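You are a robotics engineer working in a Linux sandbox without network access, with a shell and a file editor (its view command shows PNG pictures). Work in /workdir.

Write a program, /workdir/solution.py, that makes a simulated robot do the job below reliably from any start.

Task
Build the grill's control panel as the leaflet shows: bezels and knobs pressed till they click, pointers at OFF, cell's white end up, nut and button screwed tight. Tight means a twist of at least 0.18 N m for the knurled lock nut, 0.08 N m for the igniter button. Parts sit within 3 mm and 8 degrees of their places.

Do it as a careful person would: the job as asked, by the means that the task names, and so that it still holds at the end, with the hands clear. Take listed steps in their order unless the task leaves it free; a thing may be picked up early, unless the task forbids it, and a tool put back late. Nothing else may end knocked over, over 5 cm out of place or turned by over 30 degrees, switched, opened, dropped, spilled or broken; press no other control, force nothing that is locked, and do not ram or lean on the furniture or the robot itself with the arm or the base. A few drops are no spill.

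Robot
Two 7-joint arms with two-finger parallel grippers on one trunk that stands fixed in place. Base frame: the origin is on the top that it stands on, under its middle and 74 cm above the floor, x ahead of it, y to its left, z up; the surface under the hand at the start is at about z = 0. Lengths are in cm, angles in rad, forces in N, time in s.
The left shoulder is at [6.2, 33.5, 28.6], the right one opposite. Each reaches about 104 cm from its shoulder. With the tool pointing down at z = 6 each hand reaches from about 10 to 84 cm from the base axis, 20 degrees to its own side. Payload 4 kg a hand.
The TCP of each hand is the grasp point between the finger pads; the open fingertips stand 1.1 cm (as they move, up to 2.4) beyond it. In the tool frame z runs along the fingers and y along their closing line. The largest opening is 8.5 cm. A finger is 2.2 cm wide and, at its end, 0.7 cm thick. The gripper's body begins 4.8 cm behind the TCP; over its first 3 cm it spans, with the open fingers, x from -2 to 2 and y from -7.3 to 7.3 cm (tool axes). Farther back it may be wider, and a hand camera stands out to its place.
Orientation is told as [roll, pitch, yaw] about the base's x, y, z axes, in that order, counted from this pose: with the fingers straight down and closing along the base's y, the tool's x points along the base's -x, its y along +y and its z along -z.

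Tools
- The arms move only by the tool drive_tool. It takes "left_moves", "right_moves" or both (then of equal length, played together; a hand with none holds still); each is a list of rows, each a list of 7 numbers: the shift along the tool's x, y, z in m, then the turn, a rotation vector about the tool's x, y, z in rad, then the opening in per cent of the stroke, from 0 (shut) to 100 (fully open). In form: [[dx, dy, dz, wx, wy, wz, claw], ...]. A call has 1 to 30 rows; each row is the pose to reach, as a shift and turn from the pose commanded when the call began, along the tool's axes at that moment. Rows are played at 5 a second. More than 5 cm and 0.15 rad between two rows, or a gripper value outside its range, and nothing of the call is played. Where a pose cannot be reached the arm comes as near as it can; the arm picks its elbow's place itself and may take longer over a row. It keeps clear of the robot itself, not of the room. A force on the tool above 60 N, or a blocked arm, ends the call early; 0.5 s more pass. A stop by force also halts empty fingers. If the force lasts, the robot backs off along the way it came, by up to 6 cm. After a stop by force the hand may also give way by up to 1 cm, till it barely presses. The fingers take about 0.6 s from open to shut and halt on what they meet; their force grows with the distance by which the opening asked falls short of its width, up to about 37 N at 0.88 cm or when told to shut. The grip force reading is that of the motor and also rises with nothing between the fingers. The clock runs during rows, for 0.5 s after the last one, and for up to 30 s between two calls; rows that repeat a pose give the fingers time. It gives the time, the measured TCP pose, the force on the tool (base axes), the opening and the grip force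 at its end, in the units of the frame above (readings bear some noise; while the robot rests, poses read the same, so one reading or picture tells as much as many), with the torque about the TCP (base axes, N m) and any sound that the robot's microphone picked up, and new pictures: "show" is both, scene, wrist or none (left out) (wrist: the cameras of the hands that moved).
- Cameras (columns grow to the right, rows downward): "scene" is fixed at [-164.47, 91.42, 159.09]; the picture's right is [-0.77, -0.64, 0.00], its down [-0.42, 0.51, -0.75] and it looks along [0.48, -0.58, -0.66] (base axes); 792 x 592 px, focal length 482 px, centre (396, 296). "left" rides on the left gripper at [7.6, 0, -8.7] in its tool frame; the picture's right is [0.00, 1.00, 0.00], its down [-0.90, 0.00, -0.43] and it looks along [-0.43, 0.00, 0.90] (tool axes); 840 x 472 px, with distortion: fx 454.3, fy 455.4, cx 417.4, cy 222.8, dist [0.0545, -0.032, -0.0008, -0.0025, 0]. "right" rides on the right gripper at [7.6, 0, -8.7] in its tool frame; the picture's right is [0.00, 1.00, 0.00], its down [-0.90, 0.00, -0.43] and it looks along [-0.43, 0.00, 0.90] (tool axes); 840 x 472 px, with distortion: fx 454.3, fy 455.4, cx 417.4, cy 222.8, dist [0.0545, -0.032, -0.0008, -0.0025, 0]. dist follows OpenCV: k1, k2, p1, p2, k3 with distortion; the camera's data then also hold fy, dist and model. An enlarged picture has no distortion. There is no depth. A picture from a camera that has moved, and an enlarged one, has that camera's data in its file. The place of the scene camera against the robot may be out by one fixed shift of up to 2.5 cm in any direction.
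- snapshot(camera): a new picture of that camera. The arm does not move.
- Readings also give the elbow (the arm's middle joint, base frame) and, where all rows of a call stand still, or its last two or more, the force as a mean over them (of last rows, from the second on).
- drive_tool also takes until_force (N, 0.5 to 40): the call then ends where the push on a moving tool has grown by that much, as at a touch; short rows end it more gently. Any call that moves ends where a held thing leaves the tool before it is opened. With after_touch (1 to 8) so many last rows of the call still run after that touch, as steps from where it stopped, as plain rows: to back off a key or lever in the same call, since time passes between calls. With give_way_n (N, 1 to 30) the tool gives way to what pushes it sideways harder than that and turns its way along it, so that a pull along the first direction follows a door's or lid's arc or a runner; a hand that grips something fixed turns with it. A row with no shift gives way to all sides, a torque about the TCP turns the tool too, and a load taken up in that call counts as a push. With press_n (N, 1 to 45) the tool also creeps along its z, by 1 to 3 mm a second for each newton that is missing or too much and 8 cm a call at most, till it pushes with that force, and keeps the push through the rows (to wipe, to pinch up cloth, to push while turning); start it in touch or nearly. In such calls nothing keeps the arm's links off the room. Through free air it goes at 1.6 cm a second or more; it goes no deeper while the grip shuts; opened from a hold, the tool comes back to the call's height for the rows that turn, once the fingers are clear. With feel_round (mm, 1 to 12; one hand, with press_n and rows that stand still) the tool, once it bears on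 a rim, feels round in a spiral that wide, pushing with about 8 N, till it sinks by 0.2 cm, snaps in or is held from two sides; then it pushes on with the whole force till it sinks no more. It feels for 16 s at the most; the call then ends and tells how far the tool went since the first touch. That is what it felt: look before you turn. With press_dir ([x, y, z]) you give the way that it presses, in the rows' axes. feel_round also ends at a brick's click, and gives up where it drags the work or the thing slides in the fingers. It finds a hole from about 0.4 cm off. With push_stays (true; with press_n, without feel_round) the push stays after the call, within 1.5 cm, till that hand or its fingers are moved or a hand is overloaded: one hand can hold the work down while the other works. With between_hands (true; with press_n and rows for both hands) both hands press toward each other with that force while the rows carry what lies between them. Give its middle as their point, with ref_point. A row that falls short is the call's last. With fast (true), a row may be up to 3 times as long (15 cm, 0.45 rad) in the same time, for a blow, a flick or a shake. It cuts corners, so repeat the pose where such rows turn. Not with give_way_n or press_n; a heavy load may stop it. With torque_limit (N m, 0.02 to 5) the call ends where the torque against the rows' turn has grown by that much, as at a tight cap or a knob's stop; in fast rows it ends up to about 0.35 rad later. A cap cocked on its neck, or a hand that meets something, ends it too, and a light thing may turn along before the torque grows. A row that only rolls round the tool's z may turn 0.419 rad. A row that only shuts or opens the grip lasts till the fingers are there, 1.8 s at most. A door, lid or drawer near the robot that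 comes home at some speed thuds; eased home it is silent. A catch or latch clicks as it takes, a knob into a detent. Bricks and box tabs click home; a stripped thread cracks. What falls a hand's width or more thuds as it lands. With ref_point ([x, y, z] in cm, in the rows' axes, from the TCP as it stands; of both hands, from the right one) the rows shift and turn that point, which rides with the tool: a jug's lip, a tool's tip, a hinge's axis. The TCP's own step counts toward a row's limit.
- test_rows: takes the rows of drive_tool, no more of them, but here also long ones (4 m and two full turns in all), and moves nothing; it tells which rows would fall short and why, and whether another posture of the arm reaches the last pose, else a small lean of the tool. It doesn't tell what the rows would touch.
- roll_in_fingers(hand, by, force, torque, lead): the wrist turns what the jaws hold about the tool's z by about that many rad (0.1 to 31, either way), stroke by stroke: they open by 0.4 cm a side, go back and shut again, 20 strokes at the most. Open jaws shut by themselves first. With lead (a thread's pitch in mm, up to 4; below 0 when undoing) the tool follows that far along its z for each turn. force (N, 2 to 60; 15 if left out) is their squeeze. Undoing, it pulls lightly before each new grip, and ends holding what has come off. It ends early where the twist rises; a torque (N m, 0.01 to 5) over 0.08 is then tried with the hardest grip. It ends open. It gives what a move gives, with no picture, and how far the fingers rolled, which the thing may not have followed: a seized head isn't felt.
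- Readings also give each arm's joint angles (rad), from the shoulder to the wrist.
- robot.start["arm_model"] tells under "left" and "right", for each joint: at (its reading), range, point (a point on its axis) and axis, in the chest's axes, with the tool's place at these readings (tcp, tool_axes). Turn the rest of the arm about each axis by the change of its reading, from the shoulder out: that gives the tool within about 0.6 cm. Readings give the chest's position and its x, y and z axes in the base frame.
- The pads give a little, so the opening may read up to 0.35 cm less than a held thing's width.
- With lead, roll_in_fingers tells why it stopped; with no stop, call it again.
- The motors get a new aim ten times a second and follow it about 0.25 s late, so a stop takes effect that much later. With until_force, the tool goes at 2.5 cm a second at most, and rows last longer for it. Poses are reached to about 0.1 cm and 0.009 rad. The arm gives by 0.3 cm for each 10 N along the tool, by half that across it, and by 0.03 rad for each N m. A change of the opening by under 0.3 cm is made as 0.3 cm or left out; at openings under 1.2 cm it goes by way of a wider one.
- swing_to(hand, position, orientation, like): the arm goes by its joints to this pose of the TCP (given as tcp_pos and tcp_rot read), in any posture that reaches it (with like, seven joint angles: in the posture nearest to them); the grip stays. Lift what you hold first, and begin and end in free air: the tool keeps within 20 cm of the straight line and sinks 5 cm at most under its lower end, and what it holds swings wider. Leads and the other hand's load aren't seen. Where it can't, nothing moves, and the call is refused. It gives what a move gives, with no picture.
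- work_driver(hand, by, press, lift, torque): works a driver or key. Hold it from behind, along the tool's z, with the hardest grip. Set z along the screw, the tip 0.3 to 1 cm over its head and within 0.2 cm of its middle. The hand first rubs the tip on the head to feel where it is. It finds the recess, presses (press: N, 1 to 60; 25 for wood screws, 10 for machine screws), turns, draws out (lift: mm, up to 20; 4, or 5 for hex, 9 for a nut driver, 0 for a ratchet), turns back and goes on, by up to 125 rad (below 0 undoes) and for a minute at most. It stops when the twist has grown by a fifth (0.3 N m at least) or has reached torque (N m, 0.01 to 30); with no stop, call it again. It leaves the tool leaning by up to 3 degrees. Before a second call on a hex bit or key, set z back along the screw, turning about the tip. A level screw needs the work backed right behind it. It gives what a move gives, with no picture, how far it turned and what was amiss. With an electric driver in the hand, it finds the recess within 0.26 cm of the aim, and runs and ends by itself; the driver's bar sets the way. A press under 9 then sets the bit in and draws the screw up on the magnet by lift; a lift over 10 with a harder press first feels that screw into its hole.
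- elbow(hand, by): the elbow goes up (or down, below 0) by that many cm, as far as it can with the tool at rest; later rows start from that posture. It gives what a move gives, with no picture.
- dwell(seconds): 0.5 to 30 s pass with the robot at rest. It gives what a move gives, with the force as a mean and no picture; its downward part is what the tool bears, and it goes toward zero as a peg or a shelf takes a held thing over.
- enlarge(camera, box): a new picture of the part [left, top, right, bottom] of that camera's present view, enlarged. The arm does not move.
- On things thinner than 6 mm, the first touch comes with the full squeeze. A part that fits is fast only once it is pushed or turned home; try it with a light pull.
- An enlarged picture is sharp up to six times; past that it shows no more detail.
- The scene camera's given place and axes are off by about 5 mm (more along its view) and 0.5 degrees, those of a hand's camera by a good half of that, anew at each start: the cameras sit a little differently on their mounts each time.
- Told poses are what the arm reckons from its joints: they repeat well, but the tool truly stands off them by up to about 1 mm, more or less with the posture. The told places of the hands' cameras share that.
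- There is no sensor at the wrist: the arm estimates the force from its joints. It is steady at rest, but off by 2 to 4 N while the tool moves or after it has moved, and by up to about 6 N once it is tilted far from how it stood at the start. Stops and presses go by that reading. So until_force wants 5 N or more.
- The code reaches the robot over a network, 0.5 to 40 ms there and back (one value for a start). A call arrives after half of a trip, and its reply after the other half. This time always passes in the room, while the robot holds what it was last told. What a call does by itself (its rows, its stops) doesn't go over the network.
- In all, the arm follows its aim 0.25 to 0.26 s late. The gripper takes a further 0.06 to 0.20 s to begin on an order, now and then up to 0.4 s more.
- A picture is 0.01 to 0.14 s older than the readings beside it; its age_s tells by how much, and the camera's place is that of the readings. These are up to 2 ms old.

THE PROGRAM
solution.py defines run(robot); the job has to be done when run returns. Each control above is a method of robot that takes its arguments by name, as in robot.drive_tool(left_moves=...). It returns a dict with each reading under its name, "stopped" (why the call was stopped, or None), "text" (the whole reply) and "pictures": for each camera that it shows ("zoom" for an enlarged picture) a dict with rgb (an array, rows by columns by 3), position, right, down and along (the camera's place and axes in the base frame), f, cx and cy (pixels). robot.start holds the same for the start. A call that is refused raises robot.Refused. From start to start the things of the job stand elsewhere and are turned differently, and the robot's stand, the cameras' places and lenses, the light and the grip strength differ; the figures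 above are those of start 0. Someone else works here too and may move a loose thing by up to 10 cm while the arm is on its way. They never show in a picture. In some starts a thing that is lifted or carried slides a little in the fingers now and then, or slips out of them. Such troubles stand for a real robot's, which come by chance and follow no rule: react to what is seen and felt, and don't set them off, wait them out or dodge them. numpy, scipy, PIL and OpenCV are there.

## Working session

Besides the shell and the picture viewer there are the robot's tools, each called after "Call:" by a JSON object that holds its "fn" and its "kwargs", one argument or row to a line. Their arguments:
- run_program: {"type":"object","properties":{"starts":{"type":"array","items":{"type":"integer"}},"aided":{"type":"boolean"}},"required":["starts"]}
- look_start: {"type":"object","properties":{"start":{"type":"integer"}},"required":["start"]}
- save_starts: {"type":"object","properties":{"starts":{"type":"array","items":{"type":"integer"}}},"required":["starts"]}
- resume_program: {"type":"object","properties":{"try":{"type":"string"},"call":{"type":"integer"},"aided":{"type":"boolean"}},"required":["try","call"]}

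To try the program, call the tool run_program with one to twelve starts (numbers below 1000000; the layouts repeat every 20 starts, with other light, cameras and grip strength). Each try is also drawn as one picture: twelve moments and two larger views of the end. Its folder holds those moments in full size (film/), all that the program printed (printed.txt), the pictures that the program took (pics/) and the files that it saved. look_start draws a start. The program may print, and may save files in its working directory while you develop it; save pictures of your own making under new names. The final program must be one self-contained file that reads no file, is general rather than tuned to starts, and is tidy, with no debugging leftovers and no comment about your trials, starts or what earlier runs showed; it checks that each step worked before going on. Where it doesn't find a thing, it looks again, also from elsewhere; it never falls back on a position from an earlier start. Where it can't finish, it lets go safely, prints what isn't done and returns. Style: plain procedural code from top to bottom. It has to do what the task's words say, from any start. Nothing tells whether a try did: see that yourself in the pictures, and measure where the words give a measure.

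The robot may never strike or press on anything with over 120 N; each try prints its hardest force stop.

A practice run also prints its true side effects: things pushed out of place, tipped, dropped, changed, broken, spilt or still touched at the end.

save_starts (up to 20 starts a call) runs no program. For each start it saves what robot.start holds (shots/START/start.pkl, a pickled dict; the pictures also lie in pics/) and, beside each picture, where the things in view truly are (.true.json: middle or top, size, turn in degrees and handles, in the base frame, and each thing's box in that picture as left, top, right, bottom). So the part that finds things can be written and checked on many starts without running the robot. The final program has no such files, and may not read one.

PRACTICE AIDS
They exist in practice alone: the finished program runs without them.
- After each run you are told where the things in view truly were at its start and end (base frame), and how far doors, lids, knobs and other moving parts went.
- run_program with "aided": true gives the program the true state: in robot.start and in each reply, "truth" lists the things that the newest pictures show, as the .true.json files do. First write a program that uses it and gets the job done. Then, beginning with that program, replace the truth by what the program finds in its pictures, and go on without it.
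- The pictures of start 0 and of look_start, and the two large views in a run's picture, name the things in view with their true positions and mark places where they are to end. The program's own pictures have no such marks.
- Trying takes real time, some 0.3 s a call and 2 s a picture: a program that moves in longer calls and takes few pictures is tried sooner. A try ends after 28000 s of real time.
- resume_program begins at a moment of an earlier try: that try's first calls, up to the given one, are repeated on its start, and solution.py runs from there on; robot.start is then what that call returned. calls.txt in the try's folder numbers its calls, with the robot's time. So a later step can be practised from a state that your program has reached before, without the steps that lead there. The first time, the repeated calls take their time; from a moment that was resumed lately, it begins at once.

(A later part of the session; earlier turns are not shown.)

```bash
cd /workdir; cat src/f_survey.py
```

```text
# ---------------------------------------------------------------- looking the bench over

NEAR_STATIONS = [(20, 62, 0.15), (20, 52, 0.3), (20, 40, 0.445), (22, 24, 0.445), (24, 8, 0.445)]
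FAR_STATIONS = [(-5, 60, 0.15), (-1, 48, 0.3), (0, 36, 0.445), (0, 21, 0.445), (0, 6, 0.445)]


def stations(hand, far=None):
    """Poses from which a hand's camera looks down on its half of the bench: the near row, or one at x = far."""
    row = NEAR_STATIONS if far is None else [(far + x, y, pitch) for x, y, pitch in FAR_STATIONS]
    return [np.array([x, y * SIDE[hand], HIGH - (0 if far is None else 3), SIDE[hand] * TAU / 4, pitch]) for x, y, pitch in row]


def look_from(robot, hand, poses):
    views = []
    for pose in poses:
        pose = wound(hand, pose)
        if views or not swing(robot, hand, pose):
            move(robot, hand, [raised(here(hand), max(0.0, pose[2] - here(hand)[2])), pose], FULL_OPENING)
        views.append(look(robot, hand))
    return views


def find_jig(views):
    found = search(views, MARKS['jig'], (44, 0, 0), 40, 40)
    log('jig', [(round(f[0], 2), np.round(f[1], 2).tolist()) for f in found[:2]])  # dev
    return found[0][1] if found and found[0][0] > 0.7 else None


def calibrate(robot, hand, jig, views):
    """Finds how the camera sits on its mount, and where the jig is for this arm, from the manifold's holes."""
    holes = np.array([(x, y, 3.2) for x, y in ROW])
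    spots = spread(np.array([(ROW_X, y, 0) for y in (-12, -8.5, 0, 8.5, 12)]), jig)
    x, y, _ = min(spots, key=lambda spot: abs(np.linalg.norm(spot[:2] - shoulder(hand)[:2]) - 44))
    views = list(views)
    for k, twist in enumerate(np.linspace(0.8, TAU - 0.8, 6)):
        pose = np.array([x, y, (19, 13)[k % 2], azimuth(hand, [x, y, 0, 0, 0]) + twist, 0])
        way = arc(hand, here(hand), pose, 32) + [pose] if k == 0 else [pose]
        if in_reach(robot, hand, way, FULL_OPENING) and move(robot, hand, way, FULL_OPENING):
            views.append(look(robot, hand))
            straighten(robot, hand)
    for half in (1.2, 0.3):
        sightings = []
        for view in views:
            for k, hole in enumerate(spread(holes, jig)):
                for likeness, place in search([view], MARKS['hole'], hole * [1, 1, 0], half, 1):
                    where = place_frame(place)
                    share, where = fit_edges([view], [ring(0.45, 3.2, 24)], where, where, trials(0.1, 0.1, 0, 0, 0, 0), (1, 1, 0, 0, 0, 0))
                    if likeness > 0.6 and share > 0.3:
                        sightings.append((view, k, project(view, where[:3, 3] + [0, 0, 3.2])))
        if len(sightings) < 8:
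            raise Unfinished('the ' + hand + ' camera could not be checked against the jig')

        def misses(guess):
            points = spread(holes, [*guess[6:8], 0, guess[8]])
            return np.concatenate([(project(view, points[k], guess[:6]) - pixel) / view['f']
                                   * min(25, np.linalg.norm(points[k] - view['position'])) for view, k, pixel in sightings]
                                  + [0.03 * guess[:3], 2 * guess[3:6]])

        guess = np.array([*world['mount'][hand], *jig[[0, 1, 3]]])
        for loss in ('soft_l1', 'cauchy'):
            guess = least_squares(misses, guess, loss=loss, f_scale=0.05).x
        world['mount'][hand], jig = guess[:6], np.array([*guess[6:8], 0, wrap(guess[8])])
    log('calibrated', hand, len(sightings), 'median miss', np.median(np.abs(misses(guess))), guess[:3], guess[3:6] * 1000, jig)  # dev
    return jig


def bare_bench(view):
    """The pixels that show plain bench."""
    light = cv2.morphologyEx(hues(view['rgb'])[..., 2], cv2.MORPH_CLOSE, np.ones((5, 5)))
    rough = cv2.morphologyEx(cv2.GaussianBlur(light, (0, 0), 1.0), cv2.MORPH_GRADIENT, np.ones((5, 5)))
    patches, _ = ndimage.label((cv2.medianBlur(colours(view)['wood'], 5) > 200) & (rough < 0.2))
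    large = (np.bincount(patches.ravel())[patches] > 4000) & (patches > 0)
    return cv2.erode(large.astype(np.uint8), np.ones((5, 5)))


def map_bench(views, jig):
    """Notes where the bench is bare, and whatever else stands on it or behind it, as posts."""
    corner = np.array([-20, -90, 0])
    cells = np.moveaxis(np.indices((110, 180, 29)), 0, -1) + corner
    clear, hit, votes = np.zeros(cells.shape[:3], bool), np.zeros(cells.shape[:3], bool), np.zeros(cells.shape[:3], int)
    for view in views:
        pixels = np.array([project(view, row) for row in cells], np.float32)
        clear |= (sample(bare_bench(view), pixels) > 0) & shown(view, pixels)
        others = sorted(views, key=lambda other: np.linalg.norm(other['position'] - view['position']))[1:7]
        index = np.round(stereo_points(view, others) - corner).astype(int)
        seen = np.zeros_like(hit)
        seen[tuple(index[((index >= 0) & (index < hit.shape)).all(1)].T)] = True
        hit |= seen
        votes += ndimage.binary_dilation(seen)
    low = cells[..., 2] < 7
    solid = hit & (votes >= 2) & (low | ~clear)
    solid &= ndimage.binary_dilation((solid & low).any(2))[..., None]
    tops, bare, xy = (solid * cells[..., 2]).max(2).astype(float), clear[..., 0], cells[:, :, 0, :2]
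    known = np.vstack([posts_of(thing) for thing in world['things']])
    apart = np.array([(cdist(row, known[:, :2]) - known[:, 3]).min(1) for row in xy])
    tops[(apart < 2.5) & (tops < 11) | (apart < 1.0)] = 0
    # Stereo finds only some of a group of thin uprights, so the whole group counts as high as the highest.
    groups, count = ndimage.label(ndimage.binary_fill_holes((tops > 2) & (xy[..., 0] < jig[0] + 22)))
    highest = np.r_[0, ndimage.maximum(tops, groups, range(1, count + 1))][groups]
    tops = np.where(ndimage.binary_erosion(highest > 11), highest + 0.5, tops)
    # It also misses the tops of the leaflets, which lean back from where they begin to hide the bench.
    hidden = ndimage.binary_opening(~bare & (apart > 1.0) & (xy[..., 0] > jig[0] + 22), np.ones((7, 9)))
    tops = np.maximum(tops, ndimage.grey_dilation(np.minimum(1.45 * np.cumsum(hidden, 0), 27) * hidden, (1, 3)))
    wall = xy[bare.sum(1) > 10][:, 0, 0].max() + 1
    tops[xy[..., 0] >= wall] = 0
    fixed = [(wall + 1, y, 200, 1.0) for y in range(-110, 110)] + [(0, 0, 70, 3.0), (0, 0, 8, 4.8)]
    fixed += [(*shoulder(hand)[:2], 36, 4.8) for hand in SIDE]
    world['posts'] = np.vstack([np.column_stack([xy[tops > 0], tops[tops > 0], np.zeros((tops > 0).sum())]), fixed])
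    free = ndimage.binary_closing(bare | (apart < 1.0), np.ones((8, 8)))
    world['bare'] = xy[ndimage.binary_erosion(free, np.ones((9, 9)))].astype(float)
    world['bench'] = xy[ndimage.binary_closing(np.pad(free, 9), np.ones((15, 15)))[9:-9, 9:-9]].astype(float)
    log('wall', wall, 'posts', len(world['posts']))  # dev
    pickle.dump((tops, bare), open('map.pkl', 'wb'))  # dev


def seat_place(hand, kind, seat):
    jig = world['jig'][hand]
    return np.array([*spread(np.array([[*seat, PARTS[kind]['z']]]), jig)[0], jig[3]])


def loose(kind):
    return [thing for thing in world['things'] if thing['kind'] == kind and not thing['built']]


def missing(kind):
    return len(PARTS[kind]['seats']) - sum(thing['kind'] == kind for thing in world['things'])


def enter(kind, place, **more):
    """Lists a part; what the map held there was the part itself."""
    thing, posts = dict(kind=kind, place=place, built=False, failures=0, relays=0, **more), world['posts']
    own = posts_of(thing)
    apart = (cdist(posts[:, :2], own[:, :2]) - own[:, 3]).min(1)
    world['posts'] = posts[(apart > 2.0) | (posts[:, 2] > own[:, 2].max() + 3) | (posts[:, 3] > 0)]
    world['things'].append(thing)


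def sought_in_vain(kind, place):
    return sum(kind == other and np.linalg.norm(place[:2] - spot) < 2 for other, spot in world['false']) > 1


def is_free(kind, place):
    """Whether a part could stand there: on the bench, where nothing else is known and it was not sought in vain."""
    if sought_in_vain(kind, place) or 'bench' in world and np.linalg.norm(world['bench'] - place[:2], axis=1).min() > 1.5:
        return False
    taken = np.vstack([posts_of(thing) for thing in world['things']] + [world['posts'][world['posts'][:, 2] > 9]])
    return kind == 'panel' or (np.linalg.norm(taken[:, :2] - place[:2], axis=1) > np.maximum(taken[:, 3] + 0.3, 0.8)).all()


def nearest_views(views, place):
    views = [view for view in views if shown(view, project(view, spread(ring(2, 2, 6), place))).all()]
    return sorted(views, key=lambda view: np.linalg.norm(view['position'] - place[:3]))[:3]


def borne_out(views, kind, place):
    """The share of a thing's edges that the nearest views of this place show."""
    return np.mean(sorted(fit_place(view, kind, place, 0.5)[0] for view in nearest_views(views, place))[-2:] or [0.0])


def candidates(views, kinds, middle, half):
    """Where the views may show parts of these kinds that are not yet known, each with a score, the clearest first."""
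    found = []
    for kind in filter(missing, kinds):
        for likeness, place in search(views, MARKS[kind], middle, half, 45, lambda place: is_free(kind, place)):
            if likeness > 0.3:
                share = borne_out(views, kind, place)
                found.append((likeness + share + min(0, 3 * (share - 0.4)), kind, place))
    return sorted(found, key=lambda item: -item[0])


def list_things(found, least=0.9):
    """Lists the candidates that score this much, as far as parts are missing."""
    for score, kind, place in found:
        if score > least and missing(kind) and is_free(kind, place):
            enter(kind, place)
            log('found', kind, score, place, versus_truth(kind, place))  # dev


def as_fallen(kind, where):
    """The place of a part in this frame, such that its handle is taken as if it stood there, and its lie."""
    height = PARTS[kind].get('handle', PARTS[kind]['grip'])[1]
    x, y, z = out_of(where, np.array([[0, 0, height + 1]]))[0]
    lowest = out_of(where, filling(SHAPES[kind]))[:, 2].min()
    leaning = math.atan2(where[1, 2], where[0, 2]) if abs(where[2, 2]) < 0.96 else 0.0
    place = np.array([x, y, max(z - 1, lowest + 0.1, 0.2) - height, leaning])
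    return dict(place=place, lie=np.linalg.inv(place_frame(place)) @ where)


def could_rest(place):
    """Whether a part could rest at this height there: on the bench or a listed thing, and not inside anything."""
    posts = obstacles()
    aside = np.linalg.norm(posts[:, :2] - place[:2], axis=1) - np.maximum(posts[:, 3], 0.9)
    beside = (aside < 1.5) & (posts[:, 3] > 0)
    return posts[aside < -0.2, 2].max(initial=0) - 0.5 < place[2] < posts[beside, 2].max(initial=0) + 0.5


def in_the_open(place):
    """Whether a place is too far from all known things to be mistaken for a part of one."""
    posts = obstacles()
    return (np.linalg.norm(posts[:, :2] - place[:2], axis=1) > posts[:, 3] + 0.5 + 0.3 * np.minimum(posts[:, 2], 8)).all()


def list_fallen(views, kind):
    """Lists a lost part that lies on the bench, the jig or the panel, or sits loosely in its seat."""
    (colour, radius, least), last, best = FALLEN[kind], world['lost'][kind], None
    patches = [patch for z in (0, 1.4, 3.0, 6.3)
               for patch in search(views, ([(colour, ring(radius, 1.1), 0.75)], []), (30, last[1], z), 65, 500, could_rest)]
    patches.sort(key=lambda patch: math.dist(patch[1][:2], last[:2]) - 12 * patch[0] - 25 * in_the_open(patch[1]))
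    seats = [seat_place('left', kind, seat) + [0, 0, 0.5, 0] for seat in PARTS[kind]['seats']]
    known = [thing['place'][:2] for thing in world['things'] if not thing['built'] or thing['kind'] == kind]
    for spot in [place for _, place in patches[:18]] + [seat for seat in seats if math.dist(seat[:2], last[:2]) < 3]:
        near = nearest_views(views, spot)
        if len(near) > 1 and (best is None or math.dist(spot[:2], best['place'][:2]) < 5):
            score, where = fit_fallen(near, kind, spot)
            score, fallen = score + 0.06 * in_the_open(where[:, 3]), as_fallen(kind, where)
            new = all(math.dist(where[:2, 3], other) > 1.5 for other in known)
            log('   fallen?', kind, spot[:3], score, where[:3, 3], 'tilt', math.acos(np.clip(where[2, 2], -1, 1)))  # dev
            if score > least and new and not sought_in_vain(kind, fallen['place']):
                least, best = score, fallen
    if best:
        log('found fallen', kind, least, best['place'])  # dev
        enter(kind, **best)


def take_stock(views):
    """Lists the parts and maps the rest; a doubtful part counts only if the map leaves room for it."""
    jig = world['jig']['left']
    list_things(candidates(views, ['panel'], (32, jig[1], 0), 62))
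    found = candidates(views, PARTS, (32, jig[1], 0), 62)
    world['dbg'] = found  # dev
    list_things(found, 1.35)
    map_bench(views, jig)
    list_things(found)


def survey(robot):
    """Finds the jig, the parts and all that is in the way, and calibrates both hand cameras."""
    views = {}
    for hand in SIDE:
        x, y, _, yaw, _ = here(hand)
        move(robot, hand, [[min(x, 40), y, 38, yaw, 0], [32, 0.4 * y + 24 * SIDE[hand], HIGH, yaw, 0]], FULL_OPENING)
        swing(robot, hand, wound(hand, [32, 45 * SIDE[hand], HIGH, SIDE[hand] * TAU / 4, 0]))
    for shift in (0, 9):
        for hand in SIDE:
            views[hand] = views.get(hand, []) + look_from(robot, hand, [pose + [shift, 0, 0, 0, 0] for pose in stations(hand)])
            world['wood'][hand] = wood_hue(views[hand])
            park(robot, hand)
        jig = find_jig(views['left'] + views['right'])
        if jig is not None:
            break
    else:
        raise Unfinished('the jig was not found')
    world['far'] = min(jig[0] + 27, 54)
    for hand in SIDE:
        views[hand] += look_from(robot, hand, stations(hand, world['far']))
        ready(robot, hand)
        world['jig'][hand] = calibrate(robot, hand, jig, views[hand])
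        park(robot, hand)
    world['things'].append(dict(kind='jig', place=world['jig']['left'], built=True))
    take_stock(views['left'] + views['right'])


def look_again(robot, kind, near=None):
    """Looks for a missing part: round where it was last known, or else over the whole bench from new places."""
    if near is not None:
        world['lost'][kind] = near
    for shift in ((0, 0, 0, 0, 0), (5, 6, -3, 0, 0), (-5, -6, -3, 0, 0))[:3 if near is None else 1]:
        views = []
        for hand in sorted(SIDE, key=lambda hand: -SIDE[hand] * (1 if near is None else near[1])):
            poses = [pose + shift for pose in stations(hand) + stations(hand, world['far'] - max(shift[0], 0))[::-1]]
            poses = [pose for pose in poses if near is None or np.linalg.norm(pose[:2] - near[:2] - [0, 6 * SIDE[hand]]) < 36]
            if poses and missing(kind):
                use(robot, hand)
                rise(robot, hand)
                views += look_from(robot, hand, poses)
                for view in views[-len(poses):]: save('again_' + kind, view, kind=kind, things=[dict(t) for t in world['things']], near=near)  # dev
                list_things(candidates(views, [kind], (32, world['jig'][hand][1], 0), 62))
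                ready(robot, hand)
        if views and missing(kind) and kind in world['lost'] and kind in FALLEN:
            list_fallen(views, kind)
```

```bash
cd /workdir; cat src/a_head.py src/b_motion.py src/c_parts.py
```

```text
"""Builds the grill's control panel on its jig, in the leaflet's order.

Lengths are in cm, angles in rad. A tool pose is (x, y, z, yaw, pitch); the pitch is about the closing line.
"""
import itertools
import math

import cv2
import numpy as np
from scipy import ndimage
from scipy.optimize import least_squares
from scipy.spatial.distance import cdist
from scipy.spatial.transform import Rotation
import pickle, os, json, time  # dev
LOG = open('log.txt', 'w')  # dev
def log(*a): print(f"[{world['now']['clock']:.0f}]" if 'now' in world else '', *[np.round(v, 3).tolist() if isinstance(v, (np.ndarray, float, np.floating)) else v for v in a], file=LOG, flush=True)  # dev

TAU = 2 * math.pi
SIDE = {'left': 1, 'right': -1}
OTHER = {'left': 'right', 'right': 'left'}
FULL_OPENING = 8.5
WRIST = 31.0
UPPER_ARM, FOREARM = 42.1, 31.4
HIGH = 40.0

world = {}


class Unfinished(Exception):
    """The job cannot go on; the message says why."""

NAMES = {'valve': 'gas valve', 'module': 'igniter module', 'cell': 'igniter cell', 'nut': 'knurled lock nut', 'button': 'igniter button', 'bezel': 'knob bezel', 'knob': 'control knob', 'panel': 'control panel'}  # dev
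HEIGHT = {'valve': 6.4, 'module': 7.4, 'cell': 5, 'nut': 1, 'button': 2.5, 'bezel': 1.3, 'knob': 3.2, 'panel': 3.3}  # dev
TRUTH, SAVED = {}, []  # dev
def true_place(t, kind):  # dev
    a = math.radians(t['yaw']) + math.pi / 2; back = {'valve': 1.2, 'panel': 2.9}.get(kind, 0)  # dev
    return np.array([t['centre'][0] - back * math.cos(a), t['centre'][1] - back * math.sin(a), t['centre'][2] - HEIGHT[kind] / 2, a]), t['tilt']  # dev
def versus_truth(kind, place, fresh=False):  # dev
    all_ = [true_place(t, kind) for t in (world['now'].get('truth', []) if fresh else TRUTH.values()) if t['name'] == NAMES[kind]]  # dev
    if not all_: return ''  # dev
    p, tilt = min(all_, key=lambda q: np.linalg.norm(q[0][:2] - place[:2])); e = place - p; e[3] = wrap(e[3] * 2) / 2 if kind == 'module' else wrap(e[3]) * ('keyed' in PARTS[kind])  # dev
    return f'ERR {np.round(e, 2).tolist()} tilt {tilt}'  # dev
def save(tag, view, **more):  # dev
    SAVED.append(tag); pickle.dump(dict({k: v for k, v in view.items() if k not in ('colours', 'soft')}, rgb=cv2.imencode('.png', view['rgb'])[1], tag=tag, truth=world['now'].get('truth'), mount=world['mount'], wood=world['wood'], **more), open(f'v{len(SAVED):03d}_{tag}.pkl', 'wb'))  # dev


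# ---------------------------------------------------------------- the arms

def wrap(angle):
    return (angle + math.pi) % TAU - math.pi


def turned(yaw=0.0, pitch=0.0, roll=0.0):
    return Rotation.from_euler('xyz', [roll, pitch, yaw]).as_matrix()


def tool_axes(pose):
    return turned(*pose[3:]) * [-1.0, 1.0, -1.0]


def frame(origin, axes):
    """Origins and axes as 4 by 4 matrices."""
    matrix = np.zeros((*np.shape(axes)[:-2], 4, 4))
    matrix[..., :3, :3], matrix[..., :3, 3], matrix[..., 3, 3] = axes, origin, 1
    return matrix


def place_frame(place):
    return frame(place[:3], turned(place[3]))


def tool_frame(pose):
    return frame(pose[:3], tool_axes(pose))


def out_of(matrix, points):
    return points @ np.swapaxes(matrix[..., :3, :3], -1, -2) + matrix[..., None, :3, 3]


def into(matrix, points):
    return (points - matrix[:3, 3]) @ matrix[:3, :3]


def heading(yaw):
    return np.array([math.cos(yaw), math.sin(yaw)])


def fingertip(opening):
    """How far the fingertips stand beyond the TCP."""
    return math.sqrt(5.71 ** 2 - (opening / 2 - 0.49) ** 2) - 3.2


def claw(opening):
    return float(min(100, 100 * opening / FULL_OPENING))


def shoulder(hand):
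    return np.array(world['shoulders'][hand])


def wrist(hand, pose):
    """The wrist's place, counted from the shoulder."""
    lean = WRIST * math.sin(pose[4]) * heading(pose[3])
    return np.array([pose[0] + lean[0], pose[1] + lean[1], pose[2] + WRIST * math.cos(pose[4])]) - shoulder(hand)


def azimuth(hand, pose):
    x, y, _ = wrist(hand, pose)
    return math.atan2(y, x)


def twist(hand, pose):
    """The tool's yaw against the arm; the last joint ends near 0 and near a full turn."""
    return (pose[3] - azimuth(hand, pose)) % TAU


def wound(hand, pose):
    """The same pose, its yaw counted so that the last joint stays within its range."""
    return np.array([*pose[:3], azimuth(hand, pose) + twist(hand, pose), pose[4]], float)


def note(reply):
    world['now'].update(reply)
    sounds = [line for line in reply['text'].splitlines() if line.startswith('heard')]
    world['clicks'] += any('snap' in sound or 'click' in sound for sound in sounds)
    if sounds: log(*sounds)  # dev
    return reply


def reading(hand, name):
    return world['now'][hand + '_' + name]


def measured(hand):
    """The tool's (x, y, z, yaw, pitch, roll), its yaw counted as the wrist is wound."""
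    roll, pitch, yaw = reading(hand, 'tcp_rot')
    pose = np.array([*reading(hand, 'tcp_pos'), yaw, pitch, roll], float)
    joints = reading(hand, 'joint angles')
    about = azimuth(hand, pose) + math.pi - SIDE[hand] * (joints[6] + joints[4] * math.cos(joints[5]))
    pose[3] = about + wrap(yaw - about)
    return pose


def here(hand):
    return measured(hand)[:5]


def raised(pose, by):
    return np.array(pose, float) + [0, 0, by, 0, 0]


def rows_to(hand, poses, opening):
    now = measured(hand)
    axes, rows, turn = tool_axes(now), [], np.zeros(3)
    for pose in np.array(poses, float):
        short = Rotation.from_matrix(axes.T @ tool_axes(pose)).as_rotvec()
        turns = [short * (1 + k * TAU / (np.linalg.norm(short) + 1e-9)) for k in (-1, 0, 1)]
        turn = turns[np.argmin(np.linalg.norm(turns - turn, axis=1))]
        rows.append([*(axes.T @ (pose[:3] - now[:3]) / 100).tolist(), *turn.tolist(), claw(opening)])
    return {hand + '_moves': rows}


def in_steps(start, poses, step):
    steps = []
    for end in np.array(poses, float):
        change = end - start
        count = math.ceil(max(np.linalg.norm(change[:3]) / step, np.linalg.norm(change[3:]) / 0.12, 1e-6))
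        steps += [start + change * k / count for k in range(1, count + 1)]
        start = end
    return steps


def move(robot, hand, poses, opening, step=3.5, **options):
    """Goes through the poses in straight lines; False if something stopped the hand."""
    world['opening'][hand] = opening
    steps = in_steps(here(hand), poses, step)
    while steps:
        count = min(24, len(steps))
        reply = note(robot.drive_tool(**rows_to(hand, steps[:count], opening), **options))
        if reply['stopped']:
            if options.get('until_force') != 6 or 'as was asked' not in reply['stopped']: log('  STOP', hand, reply['stopped'][:90], here(hand), steps[count - 1])  # dev
            return False
        steps = in_steps(here(hand), steps[count:], 1.3 * step) if steps[count:] else []
    return True


def settle(robot, hand, pose, opening):
    """Takes out what is left between the measured pose and the wanted one."""
    for _ in range(3):
        miss = measured(hand) - [*pose, 0.0]
        if np.abs(miss[:3]).max() < 0.035 and np.abs(wrap(miss[3:])).max() < 0.003:
            break
        move(robot, hand, [pose], opening)
    return np.linalg.norm(here(hand)[:3] - pose[:3]) < 0.3 and np.abs(wrap(here(hand)[3:] - pose[3:])).max() < 0.025


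def natural_joints(hand, pose):
    """The posture with the elbow straight above the line from shoulder to wrist."""
    reach = wrist(hand, pose)
    length = np.linalg.norm(reach)
    bend = math.acos(np.clip((length ** 2 - UPPER_ARM ** 2 - FOREARM ** 2) / (2 * UPPER_ARM * FOREARM), -1, 1))
    lean = math.acos(reach[2] / length) - math.atan2(FOREARM * math.sin(bend), UPPER_ARM + FOREARM * math.cos(bend))
    return [-SIDE[hand] * azimuth(hand, pose), lean, 0.0, bend, 0.0, math.pi - lean - bend,
            SIDE[hand] * (math.pi - twist(hand, pose))]


def swing(robot, hand, pose):
    try:
        note(robot.swing_to(hand=hand, position=[float(v) for v in pose[:3]],
                            orientation=[0.0, float(pose[4]), float(wrap(pose[3]))],
                            like=[float(v) for v in natural_joints(hand, pose)]))
    except robot.Refused as why:
        log('swing refused', hand, np.array(pose), why)  # dev
        return False
    return np.linalg.norm(here(hand)[:3] - pose[:3]) < 1.0


def arc(hand, start, end, z):
    """Poses at height z from one pose to another: nearly straight, but round the shoulder."""
    a, b = wrist(hand, start)[:2], wrist(hand, end)[:2]
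    least = min(26.0, np.linalg.norm(a), np.linalg.norm(b))
    count = math.ceil(max(np.linalg.norm(b - a) / 9, abs(end[3] - start[3]) / 0.9, 1))
    poses = []
    for t in np.linspace(0, 1, count + 1):
        yaw, pitch = start[3:] + t * (end[3:] - start[3:])
        turn = azimuth(hand, start) + t * (azimuth(hand, end) - azimuth(hand, start))
        place = shoulder(hand)[:2] + max(least, np.linalg.norm(a + t * (b - a))) * heading(turn)
        poses.append(np.array([*(place - WRIST * math.sin(pitch) * heading(yaw)), z, yaw, pitch]))
    return poses


# ---------------------------------------------------------------- the things
# Each thing is described in its own frame: z up from its foot, x toward the far side once it is built in.
# The jig and the panel have their origin on the igniter's axis.
# A point of an outline is (x, y, z) and the edge's direction there.

def ring(radius, z, count=12, x=0.0, y=0.0):
    a = np.arange(count) * TAU / count
    return np.column_stack([x + radius * np.cos(a), y + radius * np.sin(a), z + 0 * a, -np.sin(a), np.cos(a), 0 * a])


def stroke(start, end, count=8):
    start, along = np.array(start, float), np.subtract(end, start)
    return np.hstack([start + np.linspace(0, 1, count)[:, None] * along, np.tile(along / np.linalg.norm(along), (count, 1))])


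def oblong(half_x, half_y, z, count=8):
    a, b = 0.8 * half_x, 0.8 * half_y
    return np.vstack([stroke((s * half_x, -b, z), (s * half_x, b, z), count) for s in (-1, 1)]
                     + [stroke((-a, s * half_y, z), (a, s * half_y, z), count) for s in (-1, 1)])


def joined(*outlines):
    return np.vstack(outlines)


def solid(colour, bottom, top, size, top_size=None, at=(0, 0, 0), axes=np.eye(3)):
    """A round piece where the size is a radius, a block where it is two half widths; without a colour, a hollow."""
    return colour, bottom, top, np.atleast_1d(size), np.atleast_1d(top_size or size), np.array(at), axes


def material(shape, points):
    """For each point the number of the piece that it lies in, or 0."""
    found = np.zeros(points.shape[:-1], int)
    for number, (colour, bottom, top, size, top_size, at, axes) in enumerate(shape, 1):
        local = (points - at) @ axes
        up = (local[..., 2:] - bottom) / (top - bottom)
        across = np.abs(local[..., :2]) if len(size) == 2 else np.linalg.norm(local[..., :2], axis=-1, keepdims=True)
        found[((up > 0) & (up < 1) & (across < size + up * (top_size - size))).all(-1)] = number if colour else 0
    return found


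def edges_of(shape, eye):
    """The edges of a shape, hidden ones included, with the sides of its round pieces as they show from the eye."""
    edges = []
    for _, bottom, top, size, top_size, at, axes in shape:
        if len(size) == 2:
            corners = np.array([(-1, -1), (-1, 1), (1, 1), (1, -1)])
            lines = [((*size * a, z), (*size * b, z)) for a, b in zip(corners, np.roll(corners, 1, 0)) for z in (bottom, top)]
            rings = []
        else:
            x, y, z = (eye - at) @ axes
            graze = math.acos(np.clip((size + (top_size - size) * (z - bottom) / (top - bottom))[0] / math.hypot(x, y), -1, 1))
            corners, lines = [heading(math.atan2(y, x) + side * graze) for side in (-1, 1)], []
            rings = [ring(radius, z, int(8 + 16 * radius)) for radius, z in ((size[0], bottom), (top_size[0], top))]
        lines += [((*size * corner, bottom), (*top_size * corner, top)) for corner in corners]
        piece = joined(*rings, *[stroke(a, b, int(2 + min(math.dist(a, b) / 0.3, 70)))[1:-1] for a, b in lines])
        edges.append(np.hstack([piece[:, :3] @ axes.T + at, piece[:, 3:] @ axes.T]))
    return np.vstack(edges)


def filling(shape):
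    """Points that fill the shape of a small part."""
    points = np.moveaxis(np.mgrid[-3:4:0.35, -2.8:3:0.35, 0.15:7.5:0.35], 0, -1).reshape(-1, 3)
    return points[material(shape, points) > 0]


ROW_X = 2.9
ROW_Y = (18.5, 8.5, -8.5, -18.5)
ROW = [(ROW_X, y) for y in ROW_Y]

# A thing is known by its marks: a colour, where it shows, and the share of those points that is enough.
# The first list does not depend on how the thing is turned, the second does.
MARKS = {
    'hole': ([('dark', ring(0.2, 3.2, 6), 1), ('undark', ring(0.75, 3.2), 1), ('grey', ring(0.75, 3.2), 0.8)], []),
    'jig': ([('orange', joined(ring(1.7, 2.6), ring(2.3, 2.6)), 0.5), ('plain', ring(0.6, 1.8), 0.6),
             ('grey', ring(3.0, 3.2, 24), 0.2)],
            [('orange', oblong(1.65, 2.27, 2.6, 4), 0.9), ('grey', stroke((ROW_X, -7, 3.2), (ROW_X, 7, 3.2)), 1),
             ('plain', stroke((ROW_X + 2, -7, 2), (ROW_X + 2, 7, 2)), 0.7),
             ('dark', joined(*[ring(0.15, 3.2, 4, ROW_X, y) for y in ROW_Y[1:3]]), 1)]),
    'panel': ([('grey', ring(1.6, 1.5), 1), ('plain', ring(0.5, 1.4), 1), ('grey', ring(2.3, 1.5), 1)],
              [('plain', joined(*[ring(1.1, 1.4, 8, ROW_X, y) for y in ROW_Y[1:3]]), 1),
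               ('grey', joined(*[ring(2.1, 1.5, 8, ROW_X, y) for y in ROW_Y[1:3]]), 1),
               ('grey', stroke((ROW_X, -5, 1.5), (ROW_X, 5, 1.5)), 1)]),
    'valve': ([('brass', ring(1.05, 3.2), 0.7), ('pale', ring(0.6, 4.0), 0.7),
               ('brass', stroke((0, 0, 5.2), (0, 0, 6.3), 3), 0.9)],
              [('brass', stroke((1.7, 0, 2.4), (3.3, 0, 2.4), 5), 1),
               ('wood', joined(*[stroke((2.2, y, 2.4), (3.4, y, 2.4), 3) for y in (-1.1, 1.1)]), 0.8)]),
    'module': ([('black', ring(0.4, 7.4, 6), 1), ('grey', ring(1.25, 4.8), 1), ('plain', ring(3.6, 2.4), 0.6)],
               [('grey', oblong(1.15, 1.75, 4.8, 4), 1), ('plain', oblong(1.8, 2.4, 4.8, 4), 0.9)]),
    'nut': ([('grey', ring(1.38, 0.9), 1), ('plain', ring(0.45, 0.5, 6), 1), ('plain', ring(2.2, 0.5), 1)], []),
    'cell': ([('white', ring(0.4, 5.0, 6), 1), ('green', stroke((0, 0, 0.3), (0, 0, 2), 4), 0.6),
              ('plain', ring(1.3, 5.0), 0.7)], []),
    'button': ([('red', ring(0.6, 2.5, 6), 1), ('dark', ring(1.3, 1.7), 0.8), ('plain', ring(2.2, 1.0), 0.8)], []),
    'bezel': ([('grey', ring(1.5, 0.6), 1), ('plain', ring(0.5, 0.3, 6), 1), ('plain', ring(3.4, 0.6), 1),
               ('grey', ring(2.15, 0.7), 1)], []),
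    'knob': ([('pale', joined(ring(0.3, 3.2, 6), ring(1.5, 3.2)), 0.65), ('orange', ring(1.3, 3.2, 32), 0.035),
              ('plain', ring(3.0, 2.0), 0.8)],
             [('orange', stroke((0.8, 0, 3.2), (1.6, 0, 3.2), 4), 0.9)]),
}

# However a part has fallen, it shows a patch of this colour and radius, and its shape fits with this score.
FALLEN = {'valve': ('brass', 0.8, 0.33), 'module': ('grey', 1.1, 0.5), 'nut': ('grey', 1.38, 0.45),
          'cell': ('green', 0.35, 0.5), 'button': ('grey', 1.1, 0.48), 'bezel': ('grey', 2.0, 0.35),
          'knob': ('grey', 1.3, 0.4)}

# The shapes by whose edges things are measured.
SHAPES = {
    'jig': [solid('grey', 1.2, 3.2, (1.0, 20.6), at=(ROW_X, 0, 0)), solid('orange', 1.2, 2.6, (1.85, 2.5)),
            solid(None, 1.2, 2.6, (1.45, 2.05))] + [solid(None, 1.9, 3.2, 0.45, at=(x, y, 0)) for x, y in ROW],
    'panel': [solid('grey', 1.2, 1.5, (5.5, 24.4), at=(ROW_X, 0, 0)), solid('grey', 1.2, 3.3, (0.15, 24.4), at=(8.25, 0, 0)),
              solid(None, 1.2, 1.5, 1.17)] + [solid(None, 1.2, 1.5, 1.65, at=(x, y, 0)) for x, y in ROW],
    'valve': [solid('brass', 0, 1.2, (0.15, 1.08), at=(x, 0, 0)) for x in (-1.17, 1.17)]
             + [solid('brass', 1.2, 3.36, (1.32, 1.08)), solid('pale', 3.36, 4.11, 0.76), solid('brass', 4.11, 6.4, 0.39)]
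             + [solid('brass', *piece, at=(0, 0, 2.27), axes=turned(0, TAU / 4))
                for piece in ((1.32, 2.65, 0.44), (2.65, 3.25, 0.49), (3.25, 3.75, 0.49, 0.19))],
    'module': [solid('grey', 0, 4.73, (1.39, 2.0)), solid('grey', 4.73, 7.36, 1.05), solid(None, 2.8, 7.36, 0.81)],
    'nut': [solid('grey', 0, 0.97, 1.67), solid(None, 0, 0.97, 1.11)],
    'cell': [solid('green', 0, 3.64, 0.69), solid('white', 3.64, 4.83, 0.69), solid('white', 4.83, 5.0, 0.23)],
    'button': [solid('grey', 0, 1.7, 1.4), solid('grey', 1.7, 1.95, 1.4, 1.23), solid('red', 1.95, 2.33, 0.93),
               solid(None, 0, 1.5, 1.12)],
    'bezel': [solid('grey', 0, 0.33, 1.6), solid('grey', 0.33, 1.28, 2.86, 2.57), solid(None, 0.7, 1.28, 2.15, 2.5),
              solid(None, 0, 0.7, 1.09)],
    'knob': [solid('grey', 0, 0.87, 2.24, 2.2), solid('dark', 0.87, 2.41, 2.2), solid('grey', 2.41, 3.14, 2.08, 1.84)],
}

# The room that a thing takes, as upright posts (x, y, top, radius).
BULK = {
    'jig': [(ROW_X, y, top, radius) for top, radius in ((1.2, 5.3), (3.2, 1.0)) for y in np.arange(-20.0, 20.1)]
           + [(x, y, 6.0, 1.25) for x in np.arange(-0.4, 6.3, 1.1) for y in (-22.9, 22.9)]
           + [(ROW_X, y, 7.3, 0.3) for y in (-22.9, 22.9)] + [(0, y, 2.6, 2.0) for y in (-0.7, 0.7)],
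    'panel': [(ROW_X, y, 1.5, 5.5) for y in np.arange(-20.0, 20.1, 2)] + [(8.25, y, 3.3, 0.2) for y in np.arange(-24.0, 24.1)],
    'valve': [(0, 0, 3.4, 1.6), (0, 0, 6.4, 0.5), (2.8, 0, 2.9, 1.0)],
    'module': [(0, -0.7, 4.8, 1.7), (0, 0.7, 4.8, 1.7), (0, 0, 7.4, 1.05)],
    'nut': [(0, 0, 1.0, 1.7)],
    'cell': [(0, 0, 5.0, 0.7)],
    'button': [(0, 0, 2.5, 1.45)],
    'bezel': [(0, 0, 1.3, 2.9)],
    'knob': [(0, 0, 3.2, 2.25)],
}

# The parts in the leaflet's order.
#   seats: where they go, in the jig's frame
#   entry: the height over the seat at which it can first touch      rest: how high it may stay after a light push
#   grip: width, height of the fingertips, x       faces: the tool's yaws against the part, if it has flat faces
#   handle: a round place to take it by when it is only moved aside
#   keyed: the turns at which it fits, if it is not the same all round
QUARTERS = (TAU / 4, 3 * TAU / 4)
FLAT = ('nut', 'bezel')
PARTS = {
    'valve': dict(seats=ROW, z=2.0, entry=1.4, rest=0.25, grip=(2.2, 1.55, 0), faces=(0, math.pi),
                  handle=(0.75, 4.6, 0), keyed=(0,)),
    'module': dict(seats=[(0, 0)], z=1.2, entry=2.1, rest=0.3, grip=(2.8, 2.6, 0), faces=QUARTERS,
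                   handle=(2.05, 5.4, 0), keyed=(0, math.pi)),
    'panel': dict(seats=[(0, 0)], z=4.8, entry=3.9, rest=0.3, grip=(0.3, 1.75, 8.25), faces=QUARTERS, keyed=(0,)),
    'nut': dict(seats=[(0, 0)], z=6.3, entry=2.3, rest=1.1, grip=(3.35, 0.22, 0)),
    'cell': dict(seats=[(0, 0)], z=4.0, entry=4.6, rest=1.4, grip=(1.4, 3.8, 0), handle=(1.4, 3.0, 0)),
    'button': dict(seats=[(0, 0)], z=7.65, entry=1.4, rest=0.85, grip=(2.85, 0.4, 0)),
    'bezel': dict(seats=ROW, z=5.92, entry=2.5, rest=0.3, grip=(5.7, 0.5, 0)),
    'knob': dict(seats=ROW, z=6.8, entry=1.6, rest=0.45, grip=(4.5, 1.2, 0), keyed=(0,)),
}
```

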